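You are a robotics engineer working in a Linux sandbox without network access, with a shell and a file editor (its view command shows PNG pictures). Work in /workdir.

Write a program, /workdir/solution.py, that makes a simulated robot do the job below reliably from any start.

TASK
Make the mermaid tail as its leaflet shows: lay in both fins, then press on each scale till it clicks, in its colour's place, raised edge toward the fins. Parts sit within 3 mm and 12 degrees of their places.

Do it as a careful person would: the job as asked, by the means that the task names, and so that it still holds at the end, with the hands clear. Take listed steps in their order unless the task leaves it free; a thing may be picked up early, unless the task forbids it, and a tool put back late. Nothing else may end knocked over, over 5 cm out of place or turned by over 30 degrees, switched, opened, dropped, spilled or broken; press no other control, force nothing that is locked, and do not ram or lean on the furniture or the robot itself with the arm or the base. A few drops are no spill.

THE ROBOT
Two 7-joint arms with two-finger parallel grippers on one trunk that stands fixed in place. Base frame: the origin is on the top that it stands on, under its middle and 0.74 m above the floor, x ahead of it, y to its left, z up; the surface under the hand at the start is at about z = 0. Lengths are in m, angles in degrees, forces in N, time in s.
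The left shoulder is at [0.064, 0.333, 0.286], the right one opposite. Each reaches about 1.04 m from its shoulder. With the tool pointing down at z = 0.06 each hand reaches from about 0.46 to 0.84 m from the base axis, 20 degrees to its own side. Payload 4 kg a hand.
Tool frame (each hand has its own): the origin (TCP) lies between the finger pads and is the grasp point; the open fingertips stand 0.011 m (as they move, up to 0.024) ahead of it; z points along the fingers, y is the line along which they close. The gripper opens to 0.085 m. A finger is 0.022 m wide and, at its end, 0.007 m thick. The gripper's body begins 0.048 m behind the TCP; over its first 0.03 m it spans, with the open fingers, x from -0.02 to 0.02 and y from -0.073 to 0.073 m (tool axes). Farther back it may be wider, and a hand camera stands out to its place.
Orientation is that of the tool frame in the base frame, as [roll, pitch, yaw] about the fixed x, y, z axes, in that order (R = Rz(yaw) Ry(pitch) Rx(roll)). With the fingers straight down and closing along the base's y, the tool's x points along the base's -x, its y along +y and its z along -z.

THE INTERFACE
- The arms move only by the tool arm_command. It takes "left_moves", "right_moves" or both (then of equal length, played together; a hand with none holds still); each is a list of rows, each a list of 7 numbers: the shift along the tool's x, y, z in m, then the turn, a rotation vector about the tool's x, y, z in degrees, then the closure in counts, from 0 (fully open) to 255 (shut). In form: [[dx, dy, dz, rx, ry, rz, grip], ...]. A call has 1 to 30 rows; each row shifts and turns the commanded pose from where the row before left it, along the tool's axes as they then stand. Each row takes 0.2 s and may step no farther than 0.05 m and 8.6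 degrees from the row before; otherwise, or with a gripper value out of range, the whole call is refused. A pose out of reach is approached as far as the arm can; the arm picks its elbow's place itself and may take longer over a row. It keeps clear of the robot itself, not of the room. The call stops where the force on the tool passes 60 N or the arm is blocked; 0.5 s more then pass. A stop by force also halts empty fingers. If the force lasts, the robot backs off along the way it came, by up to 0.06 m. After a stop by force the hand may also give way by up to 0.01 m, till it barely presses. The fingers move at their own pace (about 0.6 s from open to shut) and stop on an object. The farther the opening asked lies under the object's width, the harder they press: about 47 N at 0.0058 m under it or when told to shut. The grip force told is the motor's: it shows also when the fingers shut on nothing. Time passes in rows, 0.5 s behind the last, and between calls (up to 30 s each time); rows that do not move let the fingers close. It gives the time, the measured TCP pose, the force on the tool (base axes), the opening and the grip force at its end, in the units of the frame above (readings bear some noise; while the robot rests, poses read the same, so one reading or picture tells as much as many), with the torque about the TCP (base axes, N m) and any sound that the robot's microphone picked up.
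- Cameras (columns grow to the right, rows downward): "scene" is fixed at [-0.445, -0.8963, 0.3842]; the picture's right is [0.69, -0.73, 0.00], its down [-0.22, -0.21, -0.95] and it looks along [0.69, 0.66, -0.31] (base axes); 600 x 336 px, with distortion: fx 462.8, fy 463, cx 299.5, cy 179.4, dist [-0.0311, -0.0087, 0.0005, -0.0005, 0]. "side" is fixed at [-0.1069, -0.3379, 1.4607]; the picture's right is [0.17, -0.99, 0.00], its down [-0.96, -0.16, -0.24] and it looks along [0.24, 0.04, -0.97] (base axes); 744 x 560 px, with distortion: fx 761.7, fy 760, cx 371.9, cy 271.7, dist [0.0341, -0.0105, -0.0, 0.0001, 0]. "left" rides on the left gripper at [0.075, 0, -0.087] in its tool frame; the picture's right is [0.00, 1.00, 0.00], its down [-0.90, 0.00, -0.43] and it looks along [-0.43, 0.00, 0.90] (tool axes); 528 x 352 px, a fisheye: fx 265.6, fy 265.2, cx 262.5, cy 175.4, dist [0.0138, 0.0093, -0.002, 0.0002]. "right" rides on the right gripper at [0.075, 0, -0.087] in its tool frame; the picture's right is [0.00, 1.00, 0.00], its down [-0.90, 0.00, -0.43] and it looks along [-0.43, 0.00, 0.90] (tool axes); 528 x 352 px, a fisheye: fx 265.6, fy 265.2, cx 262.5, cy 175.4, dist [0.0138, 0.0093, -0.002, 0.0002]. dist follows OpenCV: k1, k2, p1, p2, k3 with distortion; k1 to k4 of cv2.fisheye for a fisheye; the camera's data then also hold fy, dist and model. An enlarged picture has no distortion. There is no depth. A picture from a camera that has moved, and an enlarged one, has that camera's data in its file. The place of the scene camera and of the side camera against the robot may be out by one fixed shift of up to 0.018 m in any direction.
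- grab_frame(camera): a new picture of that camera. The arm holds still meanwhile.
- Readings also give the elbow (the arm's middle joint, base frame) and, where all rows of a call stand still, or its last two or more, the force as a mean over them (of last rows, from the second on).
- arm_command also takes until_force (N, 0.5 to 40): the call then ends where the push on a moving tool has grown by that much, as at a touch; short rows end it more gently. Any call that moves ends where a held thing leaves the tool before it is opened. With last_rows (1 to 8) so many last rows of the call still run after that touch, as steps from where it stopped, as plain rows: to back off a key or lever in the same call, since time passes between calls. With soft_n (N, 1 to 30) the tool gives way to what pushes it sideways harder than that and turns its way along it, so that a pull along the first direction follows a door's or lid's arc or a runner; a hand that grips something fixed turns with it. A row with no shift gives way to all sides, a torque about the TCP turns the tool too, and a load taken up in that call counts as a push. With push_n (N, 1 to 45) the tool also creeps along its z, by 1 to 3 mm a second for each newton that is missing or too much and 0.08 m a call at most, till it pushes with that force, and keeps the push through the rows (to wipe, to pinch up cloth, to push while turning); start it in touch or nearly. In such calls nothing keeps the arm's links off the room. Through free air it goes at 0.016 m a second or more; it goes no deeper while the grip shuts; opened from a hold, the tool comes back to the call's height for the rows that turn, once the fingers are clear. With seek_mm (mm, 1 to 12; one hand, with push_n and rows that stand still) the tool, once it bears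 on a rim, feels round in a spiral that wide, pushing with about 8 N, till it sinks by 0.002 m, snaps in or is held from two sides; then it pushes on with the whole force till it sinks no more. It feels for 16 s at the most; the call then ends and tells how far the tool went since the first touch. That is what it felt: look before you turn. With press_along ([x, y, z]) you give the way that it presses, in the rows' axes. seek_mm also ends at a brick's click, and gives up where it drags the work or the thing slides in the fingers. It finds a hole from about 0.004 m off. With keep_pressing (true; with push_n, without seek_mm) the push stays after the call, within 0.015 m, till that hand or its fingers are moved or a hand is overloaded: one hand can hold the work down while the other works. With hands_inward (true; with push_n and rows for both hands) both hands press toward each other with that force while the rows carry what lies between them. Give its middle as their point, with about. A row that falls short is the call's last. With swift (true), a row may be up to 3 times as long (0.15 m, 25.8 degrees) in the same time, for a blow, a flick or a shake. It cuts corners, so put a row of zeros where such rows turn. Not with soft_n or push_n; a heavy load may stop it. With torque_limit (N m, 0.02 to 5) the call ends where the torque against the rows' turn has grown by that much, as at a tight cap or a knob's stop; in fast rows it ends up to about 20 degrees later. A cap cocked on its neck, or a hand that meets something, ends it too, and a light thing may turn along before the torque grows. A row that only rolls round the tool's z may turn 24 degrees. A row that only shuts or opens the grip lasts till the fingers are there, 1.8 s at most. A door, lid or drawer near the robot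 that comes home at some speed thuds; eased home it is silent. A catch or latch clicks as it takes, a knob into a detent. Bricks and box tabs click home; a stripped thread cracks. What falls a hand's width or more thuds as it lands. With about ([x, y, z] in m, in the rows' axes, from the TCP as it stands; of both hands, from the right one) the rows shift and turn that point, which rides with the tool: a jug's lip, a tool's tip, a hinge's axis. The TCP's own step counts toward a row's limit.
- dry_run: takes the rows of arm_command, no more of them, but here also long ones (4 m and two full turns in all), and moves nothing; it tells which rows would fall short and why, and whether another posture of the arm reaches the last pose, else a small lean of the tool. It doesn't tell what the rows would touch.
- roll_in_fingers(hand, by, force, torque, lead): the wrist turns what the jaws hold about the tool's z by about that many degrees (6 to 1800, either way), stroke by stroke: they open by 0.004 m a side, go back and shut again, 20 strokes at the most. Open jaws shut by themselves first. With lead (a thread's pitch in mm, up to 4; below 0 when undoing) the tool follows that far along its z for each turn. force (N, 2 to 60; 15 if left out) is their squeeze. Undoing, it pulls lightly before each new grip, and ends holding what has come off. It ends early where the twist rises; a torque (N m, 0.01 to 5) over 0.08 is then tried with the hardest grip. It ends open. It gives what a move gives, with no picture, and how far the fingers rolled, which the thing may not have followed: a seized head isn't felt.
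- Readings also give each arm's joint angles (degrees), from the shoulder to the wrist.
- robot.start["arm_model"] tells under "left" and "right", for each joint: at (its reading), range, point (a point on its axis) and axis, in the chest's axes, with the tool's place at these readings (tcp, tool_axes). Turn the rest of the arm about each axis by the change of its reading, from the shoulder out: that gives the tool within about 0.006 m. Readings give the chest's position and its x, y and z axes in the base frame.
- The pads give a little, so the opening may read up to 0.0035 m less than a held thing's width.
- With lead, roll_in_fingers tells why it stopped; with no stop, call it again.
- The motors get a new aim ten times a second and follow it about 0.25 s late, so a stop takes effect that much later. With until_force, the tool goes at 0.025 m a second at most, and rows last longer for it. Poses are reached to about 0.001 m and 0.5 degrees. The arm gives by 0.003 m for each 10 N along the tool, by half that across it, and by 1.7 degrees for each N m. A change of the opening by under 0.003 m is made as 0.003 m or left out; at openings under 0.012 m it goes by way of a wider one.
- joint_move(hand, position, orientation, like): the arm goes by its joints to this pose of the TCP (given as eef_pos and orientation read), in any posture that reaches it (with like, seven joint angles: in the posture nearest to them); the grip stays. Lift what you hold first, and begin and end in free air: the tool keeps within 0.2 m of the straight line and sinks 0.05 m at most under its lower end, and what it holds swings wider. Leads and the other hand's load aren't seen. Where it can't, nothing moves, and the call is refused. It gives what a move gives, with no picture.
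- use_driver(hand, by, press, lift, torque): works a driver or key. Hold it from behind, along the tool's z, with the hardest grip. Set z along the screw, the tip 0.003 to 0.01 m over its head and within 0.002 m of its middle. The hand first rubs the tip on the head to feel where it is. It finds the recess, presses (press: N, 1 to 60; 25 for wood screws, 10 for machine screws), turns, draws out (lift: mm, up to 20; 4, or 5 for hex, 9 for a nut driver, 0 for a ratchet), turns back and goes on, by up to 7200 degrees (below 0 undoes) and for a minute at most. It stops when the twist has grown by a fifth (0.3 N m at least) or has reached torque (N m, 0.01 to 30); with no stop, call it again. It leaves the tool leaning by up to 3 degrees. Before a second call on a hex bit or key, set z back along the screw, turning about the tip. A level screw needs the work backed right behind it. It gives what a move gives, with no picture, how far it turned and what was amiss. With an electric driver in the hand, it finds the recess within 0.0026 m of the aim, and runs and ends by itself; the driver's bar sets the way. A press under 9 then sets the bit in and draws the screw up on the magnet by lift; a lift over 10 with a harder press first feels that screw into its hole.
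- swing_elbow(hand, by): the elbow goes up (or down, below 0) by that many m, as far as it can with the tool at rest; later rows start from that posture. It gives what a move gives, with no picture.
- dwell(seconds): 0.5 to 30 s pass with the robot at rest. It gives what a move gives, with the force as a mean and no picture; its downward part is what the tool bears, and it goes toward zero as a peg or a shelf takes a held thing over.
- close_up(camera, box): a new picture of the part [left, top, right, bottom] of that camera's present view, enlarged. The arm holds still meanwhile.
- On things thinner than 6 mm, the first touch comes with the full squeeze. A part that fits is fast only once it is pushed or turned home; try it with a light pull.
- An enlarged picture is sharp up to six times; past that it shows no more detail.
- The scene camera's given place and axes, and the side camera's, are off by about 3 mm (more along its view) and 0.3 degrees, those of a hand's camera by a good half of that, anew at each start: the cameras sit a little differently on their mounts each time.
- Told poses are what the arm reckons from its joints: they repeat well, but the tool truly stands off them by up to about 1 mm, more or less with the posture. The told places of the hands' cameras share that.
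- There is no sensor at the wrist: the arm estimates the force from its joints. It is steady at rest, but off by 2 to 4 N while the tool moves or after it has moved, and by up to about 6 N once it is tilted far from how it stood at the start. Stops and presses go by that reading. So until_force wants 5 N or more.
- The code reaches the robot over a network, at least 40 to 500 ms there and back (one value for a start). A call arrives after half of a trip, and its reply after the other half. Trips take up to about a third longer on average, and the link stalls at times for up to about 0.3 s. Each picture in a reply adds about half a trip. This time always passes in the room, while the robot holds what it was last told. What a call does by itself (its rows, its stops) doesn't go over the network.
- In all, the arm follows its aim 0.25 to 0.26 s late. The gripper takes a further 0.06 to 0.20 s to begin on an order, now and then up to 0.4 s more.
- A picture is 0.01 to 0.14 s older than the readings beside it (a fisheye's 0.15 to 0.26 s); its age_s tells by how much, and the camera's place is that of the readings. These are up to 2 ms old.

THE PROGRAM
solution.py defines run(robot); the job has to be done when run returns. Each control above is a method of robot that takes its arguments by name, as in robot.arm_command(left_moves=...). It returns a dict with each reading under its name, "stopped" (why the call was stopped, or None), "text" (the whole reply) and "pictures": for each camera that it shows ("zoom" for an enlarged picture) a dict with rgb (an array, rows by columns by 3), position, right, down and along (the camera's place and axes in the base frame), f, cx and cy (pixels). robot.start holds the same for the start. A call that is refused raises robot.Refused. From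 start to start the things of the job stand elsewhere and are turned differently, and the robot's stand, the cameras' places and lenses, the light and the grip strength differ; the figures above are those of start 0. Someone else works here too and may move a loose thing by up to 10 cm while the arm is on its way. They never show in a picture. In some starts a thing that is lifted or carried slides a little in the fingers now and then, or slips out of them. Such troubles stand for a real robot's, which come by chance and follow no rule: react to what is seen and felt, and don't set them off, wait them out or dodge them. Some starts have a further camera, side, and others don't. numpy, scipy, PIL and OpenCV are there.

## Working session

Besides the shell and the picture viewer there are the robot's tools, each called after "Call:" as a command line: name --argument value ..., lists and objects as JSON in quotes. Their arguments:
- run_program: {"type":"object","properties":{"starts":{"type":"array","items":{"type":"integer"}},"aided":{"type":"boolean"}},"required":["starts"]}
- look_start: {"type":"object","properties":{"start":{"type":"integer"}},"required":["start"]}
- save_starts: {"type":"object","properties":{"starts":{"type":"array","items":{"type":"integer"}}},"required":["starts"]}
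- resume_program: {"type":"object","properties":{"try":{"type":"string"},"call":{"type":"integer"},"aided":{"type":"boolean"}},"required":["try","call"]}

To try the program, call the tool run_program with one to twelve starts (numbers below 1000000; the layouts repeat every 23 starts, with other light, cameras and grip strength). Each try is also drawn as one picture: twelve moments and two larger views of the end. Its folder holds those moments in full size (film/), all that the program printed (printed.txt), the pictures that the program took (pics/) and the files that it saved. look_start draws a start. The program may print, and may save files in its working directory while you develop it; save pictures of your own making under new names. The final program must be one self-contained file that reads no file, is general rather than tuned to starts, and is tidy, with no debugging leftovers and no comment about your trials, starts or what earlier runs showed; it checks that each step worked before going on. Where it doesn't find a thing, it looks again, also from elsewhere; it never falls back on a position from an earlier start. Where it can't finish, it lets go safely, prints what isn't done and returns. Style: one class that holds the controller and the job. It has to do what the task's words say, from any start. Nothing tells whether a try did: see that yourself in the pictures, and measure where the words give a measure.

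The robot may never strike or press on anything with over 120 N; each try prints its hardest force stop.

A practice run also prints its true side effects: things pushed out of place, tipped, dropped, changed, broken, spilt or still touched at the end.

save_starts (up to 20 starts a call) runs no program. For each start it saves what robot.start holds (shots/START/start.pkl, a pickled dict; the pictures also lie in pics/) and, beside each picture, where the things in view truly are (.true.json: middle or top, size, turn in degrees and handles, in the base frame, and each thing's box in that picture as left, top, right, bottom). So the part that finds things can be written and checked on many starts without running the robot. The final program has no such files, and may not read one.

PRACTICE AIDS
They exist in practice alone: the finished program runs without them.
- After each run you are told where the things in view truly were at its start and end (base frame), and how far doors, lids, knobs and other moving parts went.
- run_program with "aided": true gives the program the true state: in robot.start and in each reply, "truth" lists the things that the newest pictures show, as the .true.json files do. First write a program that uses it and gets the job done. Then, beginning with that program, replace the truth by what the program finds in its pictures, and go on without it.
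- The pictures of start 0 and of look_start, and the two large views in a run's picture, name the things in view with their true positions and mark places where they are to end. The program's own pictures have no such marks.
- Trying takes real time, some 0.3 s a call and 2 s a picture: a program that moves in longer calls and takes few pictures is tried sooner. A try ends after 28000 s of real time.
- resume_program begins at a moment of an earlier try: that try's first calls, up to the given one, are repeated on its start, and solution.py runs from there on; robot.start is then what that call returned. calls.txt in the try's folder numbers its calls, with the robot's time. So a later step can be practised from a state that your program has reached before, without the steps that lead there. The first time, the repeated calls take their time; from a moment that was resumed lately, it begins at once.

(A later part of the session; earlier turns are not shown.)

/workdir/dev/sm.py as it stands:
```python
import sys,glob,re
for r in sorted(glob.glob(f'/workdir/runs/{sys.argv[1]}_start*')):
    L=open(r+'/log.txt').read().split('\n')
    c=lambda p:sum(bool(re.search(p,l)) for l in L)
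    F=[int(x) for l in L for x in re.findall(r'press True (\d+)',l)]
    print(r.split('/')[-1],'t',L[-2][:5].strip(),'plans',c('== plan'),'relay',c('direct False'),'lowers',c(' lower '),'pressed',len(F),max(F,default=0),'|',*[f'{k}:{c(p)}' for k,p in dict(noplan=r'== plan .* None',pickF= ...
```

Call:
run_program --starts '[6901,6902,6903,6905,6906,6907,6908,6909,6913,6918,6919,6920]'

```text
start 6901: the program ran to its end; ended at 1905 s after 981 calls; force stops 0; side effects: none; picture: runs/042_start6901/film.png
truly, at the start (base frame, m): tail form middle [0.255, -0.255, 0.01], turned -90.0 degrees; tail fin middle [0.421, -0.152, 0.005], turned -103.0 degrees; tail fin middle [0.412, -0.347, 0.005], turned -95.0 degrees; purple tail scale middle [0.315, 0.131, 0.022], turned 176.0 degrees; pink tail scale middle [0.104, -0.595, 0.01], turned 154.0 degrees; pink tail scale middle [0.1, -0.172, 0.01], turned -114.0 degrees; purple tail scale middle [0.246, 0.104, 0.022], turned -65.0 degrees; pink tail scale middle [0.427, -0.574, 0.01], turned 27.0 degrees; white tail scale middle [0.296, -0.726, 0.01], turned 33.0 degrees; pink tail scale middle [0.183, -0.585, 0.022], turned 84.0 degrees; purple tail scale middle [0.421, -0.289, 0.01], turned -23.0 degrees; pink tail scale middle [0.267, 0.032, 0.022], turned -141.0 degrees; pink tail scale middle [0.098, 0.159, 0.01], turned 108.0 degrees; purple tail scale middle [0.359, -0.477, 0.022], turned 120.0 degrees; white tail scale middle [0.441, -0.398, 0.012], turned 60.0 degrees; pink tail scale middle [0.091, 0.006, 0.01], turned 4.0 degrees
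truly, at the end (base frame, m): tail form middle [0.255, -0.255, 0.01], turned -90.0 degrees; tail fin middle [0.205, -0.361, 0.019], turned -132.0 degrees; tail fin middle [0.305, -0.36, 0.019], turned -48.0 degrees; purple tail scale middle [0.325, -0.124, 0.024], turned -89.0 degrees; pink tail scale middle [0.231, -0.124, 0.024], turned -90.0 degrees; pink tail scale middle [0.231, -0.192, 0.024], turned -91.0 degrees; purple tail scale middle [0.184, -0.124, 0.024], turned -90.0 degrees; pink tail scale middle [0.302, -0.158, 0.024], turned -90.0 degrees; white tail scale middle [0.278, -0.26, 0.024], turned -90.0 degrees; pink tail scale middle [0.208, -0.158, 0.024], turned -90.0 degrees; purple tail scale middle [0.184, -0.192, 0.024], turned -90.0 degrees; pink tail scale middle [0.255, -0.226, 0.024], turned -90.0 degrees; pink tail scale middle [0.278, -0.192, 0.024], turned -90.0 degrees; purple tail scale middle [0.255, -0.294, 0.024], turned -89.0 degrees; white tail scale middle [0.255, -0.158, 0.024], turned -90.0 degrees; pink tail scale middle [0.278, -0.124, 0.024], turned -90.0 degrees
laid 19 1630s real

start 6902: the program ran to its end; ended at 1650 s after 877 calls; force stops 0; side effects: none; picture: runs/042_start6902/film.png
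truly, at the start (base frame, m): tail form middle [0.305, -0.105, 0.01], turned -90.0 degrees; tail fin middle [0.48, 0.191, 0.005], turned 69.0 degrees; tail fin middle [0.498, -0.381, 0.005], turned 2.0 degrees; purple tail scale middle [0.278, 0.261, 0.022], turned -11.0 degrees; pink tail scale middle [0.152, -0.428, 0.01], turned -119.0 degrees; pink tail scale middle [0.394, 0.127, 0.022], turned -163.0 degrees; purple tail scale middle [0.217, 0.145, 0.022], turned 147.0 degrees; pink tail scale middle [0.234, -0.574, 0.01], turned -60.0 degrees; white tail scale middle [0.458, -0.443, 0.01], turned -171.0 degrees; pink tail scale middle [0.16, -0.319, 0.01], turned -85.0 degrees; purple tail scale middle [0.371, -0.479, 0.022], turned 121.0 degrees; pink tail scale middle [0.157, 0.301, 0.01], turned -73.0 degrees; pink tail scale middle [0.345, 0.377, 0.01], turned 169.0 degrees; purple tail scale middle [0.482, -0.303, 0.01], turned -110.0 degrees; white tail scale middle [0.456, -0.54, 0.01], turned -140.0 degrees; pink tail scale middle [0.452, -0.008, 0.01], turned 80.0 degrees
truly, at the end (base frame, m): tail form middle [0.305, -0.105, 0.01], turned -90.0 degrees; tail fin middle [0.254, -0.211, 0.019], turned -132.0 degrees; tail fin middle [0.355, -0.21, 0.019], turned -48.0 degrees; purple tail scale middle [0.235, -0.042, 0.024], turned -90.0 degrees; pink tail scale middle [0.329, -0.042, 0.024], turned -90.0 degrees; pink tail scale middle [0.305, -0.076, 0.024], turned -90.0 degrees; purple tail scale middle [0.376, 0.026, 0.024], turned -90.0 degrees; pink tail scale middle [0.352, -0.008, 0.024], turned -89.0 degrees; white tail scale middle [0.329, -0.11, 0.024], turned -90.0 degrees; pink tail scale middle [0.282, 0.026, 0.024], turned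 -90.0 degrees; purple tail scale middle [0.235, 0.026, 0.024], turned -90.0 degrees; pink tail scale middle [0.329, 0.026, 0.024], turned -88.0 degrees; pink tail scale middle [0.258, -0.008, 0.024], turned -90.0 degrees; purple tail scale middle [0.305, -0.144, 0.024], turned -91.0 degrees; white tail scale middle [0.282, -0.11, 0.024], turned -90.0 degrees; pink tail scale middle [0.282, -0.042, 0.024], turned -90.0 degrees
laid 19 1412s real

start 6903: the program ran to its end; ended at 1620 s after 872 calls; force stops 0; side effects: none; picture: runs/042_start6903/film.png
truly, at the start (base frame, m): tail form middle [0.305, -0.006, 0.01], turned -92.0 degrees; tail fin middle [0.483, 0.132, 0.005], turned -103.0 degrees; tail fin middle [0.475, -0.058, 0.005], turned -78.0 degrees; purple tail scale middle [0.323, 0.357, 0.022], turned 55.0 degrees; pink tail scale middle [0.442, -0.348, 0.01], turned 85.0 degrees; pink tail scale middle [0.153, 0.039, 0.01], turned -121.0 degrees; purple tail scale middle [0.143, 0.244, 0.01], turned -90.0 degrees; pink tail scale middle [0.494, -0.226, 0.01], turned 97.0 degrees; white tail scale middle [0.324, -0.23, 0.022], turned -141.0 degrees; pink tail scale middle [0.379, -0.489, 0.01], turned 66.0 degrees; purple tail scale middle [0.167, -0.366, 0.01], turned -169.0 degrees; pink tail scale middle [0.214, 0.277, 0.022], turned 70.0 degrees; pink tail scale middle [0.334, 0.48, 0.01], turned 133.0 degrees; purple tail scale middle [0.318, -0.328, 0.022], turned -150.0 degrees; white tail scale middle [0.166, -0.47, 0.01], turned 69.0 degrees; pink tail scale middle [0.46, 0.021, 0.01], turned 54.0 degrees
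truly, at the end (base frame, m): tail form middle [0.305, -0.006, 0.01], turned -92.0 degrees; tail fin middle [0.252, -0.109, 0.019], turned -134.0 degrees; tail fin middle [0.352, -0.112, 0.019], turned -50.0 degrees; purple tail scale middle [0.237, 0.059, 0.024], turned -91.0 degrees; pink tail scale middle [0.262, 0.092, 0.024], turned -92.0 degrees; pink tail scale middle [0.356, 0.089, 0.024], turned -93.0 degrees; purple tail scale middle [0.378, 0.055, 0.024], turned -93.0 degrees; pink tail scale middle [0.331, 0.056, 0.024], turned -93.0 degrees; white tail scale middle [0.282, -0.01, 0.024], turned -92.0 degrees; pink tail scale middle [0.284, 0.058, 0.024], turned -92.0 degrees; purple tail scale middle [0.38, 0.122, 0.024], turned -92.0 degrees; pink tail scale middle [0.306, 0.023, 0.024], turned -92.0 degrees; pink tail scale middle [0.333, 0.124, 0.024], turned -91.0 degrees; purple tail scale middle [0.304, -0.045, 0.024], turned -92.0 degrees; white tail scale middle [0.259, 0.025, 0.024], turned -92.0 degrees; pink tail scale middle [0.286, 0.126, 0.024], turned -92.0 degrees
laid 19 1435s real

start 6905: the program ran to its end; ended at 2153 s after 998 calls; force stops 0; side effects: none; picture: runs/042_start6905/film.png
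truly, at the start (base frame, m): tail form middle [0.314, -0.194, 0.01], turned -89.0 degrees; tail fin middle [0.477, -0.173, 0.005], turned -87.0 degrees; tail fin middle [0.46, -0.296, 0.005], turned -89.0 degrees; purple tail scale middle [0.429, 0.055, 0.01], turned 160.0 degrees; pink tail scale middle [0.454, -0.606, 0.01], turned 42.0 degrees; pink tail scale middle [0.138, -0.089, 0.01], turned 139.0 degrees; purple tail scale middle [0.136, 0.092, 0.01], turned -142.0 degrees; pink tail scale middle [0.418, -0.679, 0.01], turned -79.0 degrees; white tail scale middle [0.304, -0.7, 0.01], turned 33.0 degrees; pink tail scale middle [0.14, -0.647, 0.01], turned 43.0 degrees; purple tail scale middle [0.155, -0.205, 0.01], turned 132.0 degrees; pink tail scale middle [0.199, 0.276, 0.01], turned 121.0 degrees; pink tail scale middle [0.24, 0.126, 0.022], turned 128.0 degrees; purple tail scale middle [0.471, -0.277, 0.02], turned 51.0 degrees; white tail scale middle [0.243, -0.475, 0.022], turned 101.0 degrees; pink tail scale middle [0.421, 0.194, 0.01], turned 169.0 degrees
truly, at the end (base frame, m): tail form middle [0.284, -0.19, 0.01], turned -92.0 degrees; tail fin middle [0.23, -0.294, 0.019], turned -134.0 degrees; tail fin middle [0.33, -0.297, 0.019], turned -50.0 degrees; purple tail scale middle [0.358, -0.062, 0.024], turned -92.0 degrees; pink tail scale middle [0.262, -0.127, 0.024], turned -92.0 degrees; pink tail scale middle [0.264, -0.059, 0.024], turned -92.0 degrees; purple tail scale middle [0.215, -0.125, 0.024], turned -92.0 degrees; pink tail scale middle [0.334, -0.095, 0.024], turned -92.0 degrees; white tail scale middle [0.332, -0.163, 0.024], turned -92.0 degrees; pink tail scale middle [0.24, -0.092, 0.024], turned -92.0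 degrees; purple tail scale middle [0.356, -0.13, 0.024], turned -92.0 degrees; pink tail scale middle [0.309, -0.128, 0.024], turned -92.0 degrees; pink tail scale middle [0.285, -0.161, 0.024], turned -91.0 degrees; purple tail scale middle [0.282, -0.229, 0.024], turned -93.0 degrees; white tail scale middle [0.26, -0.195, 0.024], turned -92.0 degrees; pink tail scale middle [0.311, -0.06, 0.024], turned -92.0 degrees
laid 19 1762s real

start 6906: the program ran to its end; ended at 1938 s after 967 calls; force stops 0; side effects: none; picture: runs/042_start6906/film.png
truly, at the start (base frame, m): tail form middle [0.287, 0.167, 0.01], turned -88.0 degrees; tail fin middle [0.585, 0.396, 0.005], turned -19.0 degrees; tail fin middle [0.488, -0.01, 0.005], turned -105.0 degrees; purple tail scale middle [0.454, 0.181, 0.01], turned -66.0 degrees; pink tail scale middle [0.168, -0.096, 0.01], turned -80.0 degrees; pink tail scale middle [0.585, 0.444, 0.01], turned -136.0 degrees; purple tail scale middle [0.4, 0.582, 0.012], turned 158.0 degrees; pink tail scale middle [0.241, -0.06, 0.012], turned 147.0 degrees; white tail scale middle [0.152, -0.166, 0.01], turned 92.0 degrees; pink tail scale middle [0.446, -0.297, 0.01], turned 155.0 degrees; purple tail scale middle [0.503, -0.114, 0.01], turned -175.0 degrees; pink tail scale middle [0.264, 0.625, 0.01], turned 59.0 degrees; pink tail scale middle [0.454, 0.322, 0.01], turned -53.0 degrees; purple tail scale middle [0.436, -0.201, 0.01], turned -162.0 degrees; white tail scale middle [0.141, -0.261, 0.01], turned 114.0 degrees; pink tail scale middle [0.387, 0.498, 0.022], turned -54.0 degrees
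truly, at the end (base frame, m): tail form middle [0.287, 0.167, 0.01], turned -88.0 degrees; tail fin middle [0.241, 0.06, 0.019], turned -130.0 degrees; tail fin middle [0.341, 0.063, 0.019], turned -46.0 degrees; purple tail scale middle [0.214, 0.227, 0.024], turned -89.0 degrees; pink tail scale middle [0.308, 0.23, 0.024], turned -88.0 degrees; pink tail scale middle [0.33, 0.265, 0.024], turned -88.0 degrees; purple tail scale middle [0.288, 0.128, 0.024], turned -88.0 degrees; pink tail scale middle [0.286, 0.196, 0.024], turned -89.0 degrees; white tail scale middle [0.333, 0.197, 0.024], turned -90.0 degrees; pink tail scale middle [0.261, 0.229, 0.024], turned -88.0 degrees; purple tail scale middle [0.211, 0.295, 0.024], turned -87.0 degrees; pink tail scale middle [0.305, 0.298, 0.024], turned -91.0 degrees; pink tail scale middle [0.258, 0.297, 0.024], turned -88.0 degrees; purple tail scale middle [0.355, 0.232, 0.024], turned -89.0 degrees; white tail scale middle [0.283, 0.264, 0.024], turned -87.0 degrees; pink tail scale middle [0.236, 0.262, 0.024], turned -89.0 degrees
laid 19 1652s real

start 6907: the program ran to its end; ended at 1722 s after 909 calls; force stops 0; side effects: none; picture: runs/042_start6907/film.png
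truly, at the start (base frame, m): tail form middle [0.305, -0.005, 0.01], turned -90.0 degrees; tail fin middle [0.467, 0.137, 0.005], turned -69.0 degrees; tail fin middle [0.459, -0.171, 0.005], turned -91.0 degrees; purple tail scale middle [0.476, 0.283, 0.01], turned 122.0 degrees; pink tail scale middle [0.366, -0.474, 0.01], turned -2.0 degrees; pink tail scale middle [0.405, 0.393, 0.022], turned 159.0 degrees; purple tail scale middle [0.19, 0.223, 0.011], turned 76.0 degrees; pink tail scale middle [0.165, -0.099, 0.01], turned 177.0 degrees; white tail scale middle [0.239, -0.224, 0.022], turned -138.0 degrees; pink tail scale middle [0.193, -0.436, 0.01], turned 107.0 degrees; purple tail scale middle [0.49, -0.171, 0.011], turned -14.0 degrees; pink tail scale middle [0.344, 0.32, 0.022], turned 24.0 degrees; pink tail scale middle [0.161, 0.346, 0.01], turned -78.0 degrees; purple tail scale middle [0.358, -0.226, 0.022], turned 65.0 degrees; white tail scale middle [0.487, -0.275, 0.01], turned 38.0 degrees; pink tail scale middle [0.469, -0.018, 0.01], turned 54.0 degrees
truly, at the end (base frame, m): tail form middle [0.305, -0.005, 0.01], turned -90.0 degrees; tail fin middle [0.356, -0.11, 0.019], turned -48.0 degrees; tail fin middle [0.254, -0.111, 0.019], turned -132.0 degrees; purple tail scale middle [0.376, 0.058, 0.024], turned -90.0 degrees; pink tail scale middle [0.329, 0.058, 0.024], turned -90.0 degrees; pink tail scale middle [0.305, 0.024, 0.024], turned -90.0 degrees; purple tail scale middle [0.235, 0.058, 0.024], turned -90.0 degrees; pink tail scale middle [0.282, 0.058, 0.024], turned -90.0 degrees; white tail scale middle [0.282, -0.01, 0.024], turned -90.0 degrees; pink tail scale middle [0.352, 0.092, 0.024], turned -91.0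 degrees; purple tail scale middle [0.305, -0.044, 0.024], turned -91.0 degrees; pink tail scale middle [0.258, 0.092, 0.024], turned -91.0 degrees; pink tail scale middle [0.329, 0.126, 0.024], turned -90.0 degrees; purple tail scale middle [0.235, 0.126, 0.024], turned -90.0 degrees; white tail scale middle [0.258, 0.024, 0.024], turned -90.0 degrees; pink tail scale middle [0.282, 0.126, 0.024], turned -90.0 degrees
laid 19 1548s real

start 6908: the program ran to its end; ended at 2044 s after 963 calls; force stops 0; side effects: none; picture: runs/042_start6908/film.png
truly, at the start (base frame, m): tail form middle [0.314, -0.013, 0.01], turned -89.0 degrees; tail fin middle [0.483, 0.126, 0.005], turned -95.0 degrees; tail fin middle [0.476, -0.053, 0.005], turned -97.0 degrees; purple tail scale middle [0.449, 0.23, 0.01], turned 28.0 degrees; pink tail scale middle [0.486, -0.396, 0.01], turned 162.0 degrees; pink tail scale middle [0.241, 0.29, 0.022], turned 20.0 degrees; purple tail scale middle [0.156, 0.318, 0.012], turned 159.0 degrees; pink tail scale middle [0.145, -0.252, 0.01], turned 50.0 degrees; white tail scale middle [0.152, -0.181, 0.01], turned -7.0 degrees; pink tail scale middle [0.215, -0.465, 0.01], turned 101.0 degrees; purple tail scale middle [0.394, -0.385, 0.022], turned 165.0 degrees; pink tail scale middle [0.323, 0.322, 0.022], turned 137.0 degrees; pink tail scale middle [0.452, 0.366, 0.01], turned 27.0 degrees; purple tail scale middle [0.438, -0.259, 0.01], turned -137.0 degrees; white tail scale middle [0.221, -0.334, 0.022], turned 169.0 degrees; pink tail scale middle [0.484, 0.083, 0.019], turned -166.0 degrees
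truly, at the end (base frame, m): tail form middle [0.314, -0.013, 0.01], turned -89.0 degrees; tail fin middle [0.367, -0.118, 0.019], turned -47.0 degrees; tail fin middle [0.266, -0.12, 0.019], turned -131.0 degrees; purple tail scale middle [0.243, 0.049, 0.024], turned -89.0 degrees; pink tail scale middle [0.289, 0.118, 0.024], turned -90.0 degrees; pink tail scale middle [0.266, 0.083, 0.024], turned -89.0 degrees; purple tail scale middle [0.383, 0.119, 0.024], turned -89.0 degrees; pink tail scale middle [0.336, 0.118, 0.024], turned -89.0 degrees; white tail scale middle [0.361, 0.017, 0.024], turned -89.0 degrees; pink tail scale middle [0.337, 0.05, 0.024], turned -89.0 degrees; purple tail scale middle [0.315, -0.052, 0.024], turned -90.0 degrees; pink tail scale middle [0.314, 0.016, 0.024], turned -89.0 degrees; pink tail scale middle [0.36, 0.085, 0.024], turned -89.0 degrees; purple tail scale middle [0.384, 0.051, 0.024], turned -89.0 degrees; white tail scale middle [0.267, 0.015, 0.024], turned -89.0 degrees; pink tail scale middle [0.29, 0.05, 0.024], turned -89.0 degrees
laid 19 1704s real

start 6909: the program ran to its end; ended at 1779 s after 979 calls; force stops 0; side effects: none; picture: runs/042_start6909/film.png
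truly, at the start (base frame, m): tail form middle [0.265, -0.026, 0.01], turned -93.0 degrees; tail fin middle [0.465, 0.13, 0.005], turned -90.0 degrees; tail fin middle [0.483, -0.443, 0.005], turned 71.0 degrees; purple tail scale middle [0.428, 0.137, 0.012], turned 164.0 degrees; pink tail scale middle [0.466, -0.402, 0.011], turned 140.0 degrees; pink tail scale middle [0.453, -0.036, 0.01], turned -106.0 degrees; purple tail scale middle [0.453, 0.216, 0.01], turned 152.0 degrees; pink tail scale middle [0.187, -0.411, 0.011], turned 79.0 degrees; white tail scale middle [0.419, -0.294, 0.01], turned -162.0 degrees; pink tail scale middle [0.391, -0.49, 0.01], turned -175.0 degrees; purple tail scale middle [0.28, -0.461, 0.01], turned -79.0 degrees; pink tail scale middle [0.157, 0.196, 0.01], turned 25.0 degrees; pink tail scale middle [0.381, 0.446, 0.01], turned 127.0 degrees; purple tail scale middle [0.471, -0.156, 0.01], turned -159.0 degrees; white tail scale middle [0.17, -0.313, 0.01], turned 137.0 degrees; pink tail scale middle [0.206, 0.389, 0.022], turned 133.0 degrees
truly, at the end (base frame, m): tail form middle [0.266, -0.026, 0.01], turned -93.0 degrees; tail fin middle [0.309, -0.134, 0.019], turned -51.0 degrees; tail fin middle [0.211, -0.128, 0.019], turned -135.0 degrees; purple tail scale middle [0.199, 0.041, 0.024], turned -94.0 degrees; pink tail scale middle [0.246, 0.038, 0.024], turned -93.0 degrees; pink tail scale middle [0.293, 0.035, 0.024], turned -94.0 degrees; purple tail scale middle [0.34, 0.032, 0.024], turned -94.0 degrees; pink tail scale middle [0.25, 0.106, 0.024], turned -94.0 degrees; white tail scale middle [0.242, -0.03, 0.024], turned -93.0 degrees; pink tail scale middle [0.224, 0.073, 0.024], turned -93.0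 degrees; purple tail scale middle [0.344, 0.1, 0.024], turned -94.0 degrees; pink tail scale middle [0.318, 0.068, 0.024], turned -94.0 degrees; pink tail scale middle [0.297, 0.103, 0.024], turned -93.0 degrees; purple tail scale middle [0.263, -0.065, 0.024], turned -94.0 degrees; white tail scale middle [0.271, 0.07, 0.024], turned -94.0 degrees; pink tail scale middle [0.267, 0.003, 0.024], turned -94.0 degrees
laid 19 1560s real

start 6913: the program ran to its end; ended at 1757 s after 940 calls; force stops 0; side effects: none; picture: runs/042_start6913/film.png
truly, at the start (base frame, m): tail form middle [0.305, -0.005, 0.01], turned -90.0 degrees; tail fin middle [0.502, 0.075, 0.005], turned -96.0 degrees; tail fin middle [0.582, -0.225, 0.005], turned -110.0 degrees; purple tail scale middle [0.531, 0.032, 0.01], turned -85.0 degrees; pink tail scale middle [0.27, -0.387, 0.022], turned -90.0 degrees; pink tail scale middle [0.134, 0.205, 0.01], turned -37.0 degrees; purple tail scale middle [0.372, 0.327, 0.022], turned 147.0 degrees; pink tail scale middle [0.315, -0.455, 0.01], turned -63.0 degrees; white tail scale middle [0.389, -0.221, 0.022], turned -97.0 degrees; pink tail scale middle [0.456, -0.466, 0.01], turned -174.0 degrees; purple tail scale middle [0.383, -0.306, 0.022], turned -97.0 degrees; pink tail scale middle [0.375, 0.437, 0.012], turned 51.0 degrees; pink tail scale middle [0.231, 0.483, 0.01], turned 150.0 degrees; purple tail scale middle [0.473, -0.064, 0.01], turned -65.0 degrees; white tail scale middle [0.154, -0.172, 0.01], turned 154.0 degrees; pink tail scale middle [0.415, 0.205, 0.016], turned -69.0 degrees
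truly, at the end (base frame, m): tail form middle [0.305, -0.005, 0.01], turned -90.0 degrees; tail fin middle [0.355, -0.108, 0.019], turned -47.0 degrees; tail fin middle [0.254, -0.11, 0.019], turned -132.0 degrees; purple tail scale middle [0.235, 0.058, 0.024], turned -90.0 degrees; pink tail scale middle [0.329, 0.058, 0.024], turned -90.0 degrees; pink tail scale middle [0.352, 0.092, 0.024], turned -91.0 degrees; purple tail scale middle [0.235, 0.126, 0.024], turned -91.0 degrees; pink tail scale middle [0.329, 0.126, 0.024], turned -89.0 degrees; white tail scale middle [0.282, -0.01, 0.024], turned -91.0 degrees; pink tail scale middle [0.305, 0.024, 0.024], turned -90.0 degrees; purple tail scale middle [0.376, 0.058, 0.024], turned -90.0 degrees; pink tail scale middle [0.282, 0.058, 0.024], turned -90.0 degrees; pink tail scale middle [0.258, 0.092, 0.024], turned -90.0 degrees; purple tail scale middle [0.305, -0.044, 0.024], turned -91.0 degrees; white tail scale middle [0.352, 0.024, 0.024], turned -91.0 degrees; pink tail scale middle [0.282, 0.126, 0.024], turned -90.0 degrees
laid 19 1523s real

start 6918: the program ran to its end; ended at 2125 s after 959 calls; force stops 0; side effects: none; picture: runs/042_start6918/film.png
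truly, at the start (base frame, m): tail form middle [0.206, 0.093, 0.01], turned -95.0 degrees; tail fin middle [0.472, 0.243, 0.005], turned -111.0 degrees; tail fin middle [0.417, 0.057, 0.005], turned 132.0 degrees; purple tail scale middle [0.328, 0.568, 0.01], turned 66.0 degrees; pink tail scale middle [0.384, -0.368, 0.01], turned -122.0 degrees; pink tail scale middle [0.447, 0.101, 0.01], turned -13.0 degrees; purple tail scale middle [0.472, 0.372, 0.01], turned 126.0 degrees; pink tail scale middle [0.188, -0.378, 0.01], turned -113.0 degrees; white tail scale middle [0.296, -0.258, 0.022], turned 13.0 degrees; pink tail scale middle [0.46, -0.13, 0.01], turned -109.0 degrees; purple tail scale middle [0.139, -0.246, 0.01], turned -149.0 degrees; pink tail scale middle [0.396, 0.241, 0.01], turned -70.0 degrees; pink tail scale middle [0.161, 0.433, 0.01], turned -18.0 degrees; purple tail scale middle [0.169, -0.154, 0.01], turned 97.0 degrees; white tail scale middle [0.294, -0.369, 0.01], turned 136.0 degrees; pink tail scale middle [0.248, 0.554, 0.01], turned 9.0 degrees
truly, at the end (base frame, m): tail form middle [0.207, 0.093, 0.01], turned -95.0 degrees; tail fin middle [0.247, -0.016, 0.019], turned -53.0 degrees; tail fin middle [0.147, -0.007, 0.019], turned -137.0 degrees; purple tail scale middle [0.148, 0.23, 0.024], turned -95.0 degrees; pink tail scale middle [0.242, 0.221, 0.024], turned -98.0 degrees; pink tail scale middle [0.209, 0.122, 0.024], turned -96.0 degrees; purple tail scale middle [0.142, 0.162, 0.024], turned -94.0 degrees; pink tail scale middle [0.168, 0.194, 0.024], turned -95.0 degrees; white tail scale middle [0.23, 0.086, 0.024], turned -95.0 degrees; pink tail scale middle [0.189, 0.158, 0.024], turned -96.0 degrees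; purple tail scale middle [0.288, 0.217, 0.024], turned -96.0 degrees; pink tail scale middle [0.236, 0.154, 0.024], turned -95.0 degrees; pink tail scale middle [0.195, 0.226, 0.024], turned -95.0 degrees; purple tail scale middle [0.282, 0.15, 0.024], turned -95.0 degrees; white tail scale middle [0.256, 0.118, 0.024], turned -95.0 degrees; pink tail scale middle [0.262, 0.185, 0.024], turned -95.0 degrees
laid 19 1738s real

start 6919: the program ran to its end; ended at 2377 s after 1010 calls; force stops 0; side effects: none; picture: runs/042_start6919/film.png
truly, at the start (base frame, m): tail form middle [0.268, 0.096, 0.01], turned -99.0 degrees; tail fin middle [0.474, 0.225, 0.005], turned -95.0 degrees; tail fin middle [0.455, -0.135, 0.005], turned -81.0 degrees; purple tail scale middle [0.483, 0.262, 0.019], turned 142.0 degrees; pink tail scale middle [0.496, -0.121, 0.012], turned 40.0 degrees; pink tail scale middle [0.456, 0.448, 0.01], turned 127.0 degrees; purple tail scale middle [0.156, 0.545, 0.01], turned -49.0 degrees; pink tail scale middle [0.179, -0.386, 0.01], turned 61.0 degrees; white tail scale middle [0.208, -0.288, 0.022], turned 101.0 degrees; pink tail scale middle [0.455, -0.328, 0.01], turned 23.0 degrees; purple tail scale middle [0.542, -0.249, 0.01], turned 18.0 degrees; pink tail scale middle [0.334, 0.573, 0.01], turned 92.0 degrees; pink tail scale middle [0.472, 0.352, 0.01], turned 154.0 degrees; purple tail scale middle [0.286, -0.242, 0.022], turned 94.0 degrees; white tail scale middle [0.452, -0.032, 0.01], turned -9.0 degrees; pink tail scale middle [0.38, 0.341, 0.022], turned -90.0 degrees
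truly, at the end (base frame, m): tail form middle [0.268, 0.096, 0.01], turned -99.0 degrees; tail fin middle [0.3, -0.016, 0.019], turned -57.0 degrees; tail fin middle [0.202, 0.0, 0.019], turned -141.0 degrees; purple tail scale middle [0.209, 0.17, 0.024], turned -100.0 degrees; pink tail scale middle [0.273, 0.125, 0.024], turned -100.0 degrees; pink tail scale middle [0.237, 0.199, 0.024], turned -100.0 degrees; purple tail scale middle [0.359, 0.214, 0.024], turned -99.0 degrees; pink tail scale middle [0.313, 0.221, 0.024], turned -101.0 degrees; white tail scale middle [0.319, 0.117, 0.024], turned -100.0 degrees; pink tail scale middle [0.255, 0.162, 0.024], turned -99.0 degrees; purple tail scale middle [0.22, 0.237, 0.024], turned -100.0 degrees; pink tail scale middle [0.33, 0.184, 0.024], turned -99.0 degrees; pink tail scale middle [0.266, 0.229, 0.024], turned -99.0 degrees; purple tail scale middle [0.348, 0.147, 0.024], turned -100.0 degrees; white tail scale middle [0.291, 0.087, 0.024], turned -100.0 degrees; pink tail scale middle [0.301, 0.154, 0.024], turned -99.0 degrees
laid 19 1900s real

start 6920: the program ran to its end; ended at 2060 s after 1056 calls; force stops 0; side effects: none; picture: runs/042_start6920/film.png
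truly, at the start (base frame, m): tail form middle [0.234, -0.084, 0.01], turned 84.0 degrees; tail fin middle [0.453, -0.026, 0.005], turned 151.0 degrees; tail fin middle [0.466, -0.373, 0.005], turned 86.0 degrees; purple tail scale middle [0.251, 0.355, 0.01], turned -173.0 degrees; pink tail scale middle [0.49, -0.453, 0.01], turned -134.0 degrees; pink tail scale middle [0.436, -0.092, 0.01], turned -151.0 degrees; purple tail scale middle [0.389, 0.158, 0.022], turned 148.0 degrees; pink tail scale middle [0.235, -0.463, 0.022], turned 52.0 degrees; white tail scale middle [0.43, -0.359, 0.01], turned -35.0 degrees; pink tail scale middle [0.133, -0.509, 0.01], turned 69.0 degrees; purple tail scale middle [0.389, -0.461, 0.022], turned 56.0 degrees; pink tail scale middle [0.25, 0.229, 0.022], turned -67.0 degrees; pink tail scale middle [0.346, 0.372, 0.01], turned 65.0 degrees; purple tail scale middle [0.214, -0.346, 0.022], turned -113.0 degrees; white tail scale middle [0.272, -0.552, 0.012], turned -85.0 degrees; pink tail scale middle [0.473, 0.115, 0.01], turned 6.0 degrees
truly, at the end (base frame, m): tail form middle [0.234, -0.084, 0.01], turned 84.0 degrees; tail fin middle [0.196, 0.026, 0.019], turned 126.0 degrees; tail fin middle [0.295, 0.016, 0.019], turned 41.0 degrees; purple tail scale middle [0.157, -0.139, 0.024], turned 83.0 degrees; pink tail scale middle [0.27, -0.185, 0.024], turned 83.0 degrees; pink tail scale middle [0.231, -0.113, 0.024], turned 84.0 degrees; purple tail scale middle [0.297, -0.154, 0.024], turned 84.0 degrees; pink tail scale middle [0.196, -0.211, 0.024], turned 84.0 degrees; white tail scale middle [0.211, -0.076, 0.024], turned 84.0 degrees; pink tail scale middle [0.176, -0.175, 0.024], turned 83.0 degrees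; purple tail scale middle [0.149, -0.206, 0.024], turned 85.0 degrees; pink tail scale middle [0.243, -0.217, 0.024], turned 84.0 degrees; pink tail scale middle [0.203, -0.144, 0.024], turned 84.0 degrees; purple tail scale middle [0.238, -0.045, 0.024], turned 83.0 degrees; white tail scale middle [0.223, -0.18, 0.024], turned 84.0 degrees; pink tail scale middle [0.25, -0.149, 0.024], turned 84.0 degrees
laid 19 1725s real
```

```bash
cd /workdir; python3 dev/sm.py 042; grep -E "fixtures|calibrated|REFIND|form [0-9]+ FAILED|#" runs/042_start6905/log.txt | grep -v snap | cut -c1-190 | head -20; grep -E " form [0-9]+ " runs/042_start6905/log.txt | cut -c1-80 | head -8; grep -c -E "== plan (1[6-9]|[2-9][0-9]) call [0-9]+ fin [12] " runs/042_*/log.txt | grep -v ":0"
```

```text
042_start6901 t 1627 plans 26 relay 5 lowers 23 pressed 17 40 | pickF:2 travF:1 left:1 search:2 odd:2
042_start6902 t 1409 plans 21 relay 2 lowers 21 pressed 17 42 | search:1 odd:2
042_start6903 t 1432 plans 21 relay 2 lowers 22 pressed 17 37 | refused:2 search:1 odd:1
042_start6905 t 1760 plans 25 relay 3 lowers 25 pressed 17 45 | holdF:1 formF:1 travF:1 left:3 search:4 odd:1
042_start6906 t 1649 plans 24 relay 4 lowers 28 pressed 17 44 | pickF:1 refused:1 search:1 odd:1
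042_start6907 t 1545 plans 21 relay 1 lowers 29 pressed 17 38 | travF:1 left:1 search:2 odd:1
042_start6908 t 1702 plans 25 relay 6 lowers 25 pressed 17 41 | holdF:1 search:1 odd:1
042_start6909 t 1557 plans 26 relay 5 lowers 25 pressed 17 39 | pickF:1 travF:1 left:1 search:2 odd:2
042_start6913 t 1519 plans 24 relay 4 lowers 23 pressed 17 34 | pickF:1 holdF:1 search:1 odd:1
042_start6918 t 1732 plans 25 relay 4 lowers 23 pressed 17 36 | pickF:1 travF:1 refused:1 left:1 search:2 odd:2
042_start6919 t 1895 plans 26 relay 4 lowers 23 pressed 17 45 | pickF:1 travF:1 left:2 search:3 odd:1
042_start6920 t 1719 plans 28 relay 6 lowers 25 pressed 17 40 | pickF:1 holdF:1 travF:1 left:2 search:3 odd:1
   32  fixtures [0, 1, 2, 3, 4, 5, 6, 7] [314.3 -193.5 0.0 y-89.3 t0.0] leaflet [545.0 -276.3 0.0 y-3.0 t0.0] ['[224.4 -515.5 0.0 y88.5 t0.0]', '[307.7 104.2 0.0 y1.1 t0.0]']
   48  form 8 FAILED [314.3 -193.5 0.0 y-89.3 t0.0]
   48  REFIND
   80  calibrated True right raised 0.24 [284.1 -190.3 0.0 y-91.8 t0.0] [ 0.5 -0.6  3. ] [-0.1  0.1  0. ] views to 15
  120  calibrated True left raised 0.04 [283.8 -190.3 0.0 y-91.8 t0.0] [0.6 0.5 1.5] [ 0.1 -0.2 -0.1] views to 20
  741  # 474 993.4 ['stopped in row 8 (right hand): the held thing left the tool']
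  993  # 635 1344.0 ['stopped in row 8 (right hand): the held thing left the tool']
 1275  # 764 1640.3 ['stopped (right hand): the held thing left the tool']
   48  form 8 FAILED [314.3 -193.5 0.0 y-89.3 t0.0]
   51  form 9 True [283.1 -190.3 0.0 y-91.8 t0.0]
   64  form 10 True [283.9 -190.5 0.0 y-92.0 t0.0]
  101  form 15 True [283.6 -190.2 0.0 y-91.8 t0.0]
  318  form 61 True [284.1 -190.1 0.0 y-92.0 t0.0]
  332  form 63 True [284.3 -189.7 -0.0 y-91.9 t0.0]
  417  form 72 True [283.0 -190.5 -0.0 y-91.7 t0.0]
  431  form 74 True [283.0 -190.3 -0.0 y-91.6 t0.0]
```

View /workdir/runs/042_start6905/film.png

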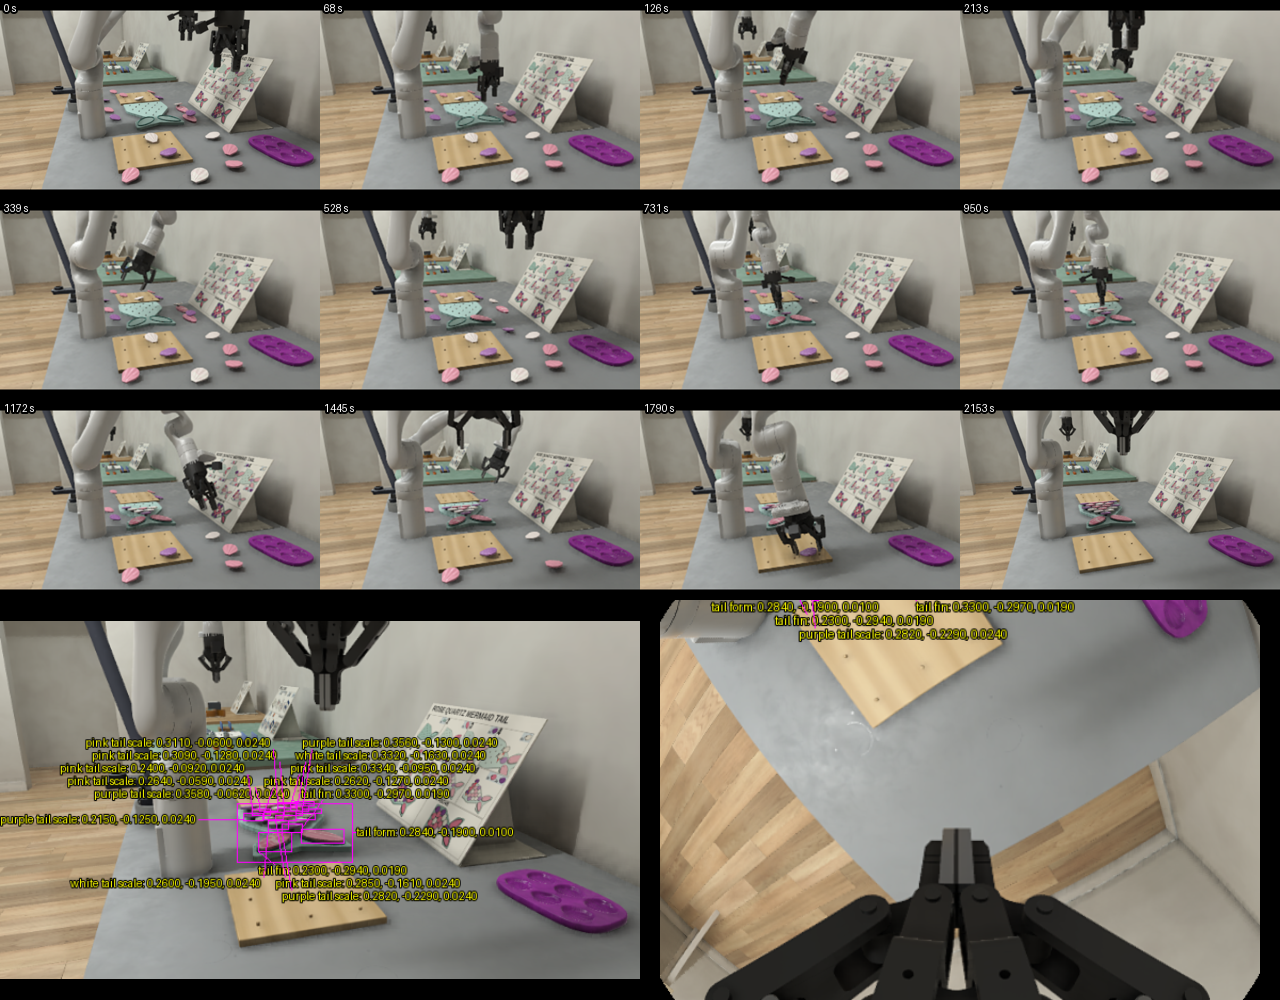

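```bash
cd /workdir && cat make.sh && ./make.sh final && python3 -m py_compile solution.py && wc solution.py && diff -r src src_042 && echo same; awk 'length>130' solution.py | wc -l; python3 -m pyflakes solution.py 2>&1 | head
```

```text
#!/bin/bash
cd /workdir
for f in src/[1-5]*.py; do cat $f; case $f in *5_*) ;; *) echo;; esac; done > solution.py
if [ "$1" != final ]; then cat dev/debug.py >> solution.py; [ -n "$1" ] && echo "LIMIT = $1" >> solution.py; fi
python3 -m py_compile solution.py && wc -l solution.py
1568 solution.py
 1568  9513 82654 solution.py
same
0
python3.13: No module named pyflakes
```

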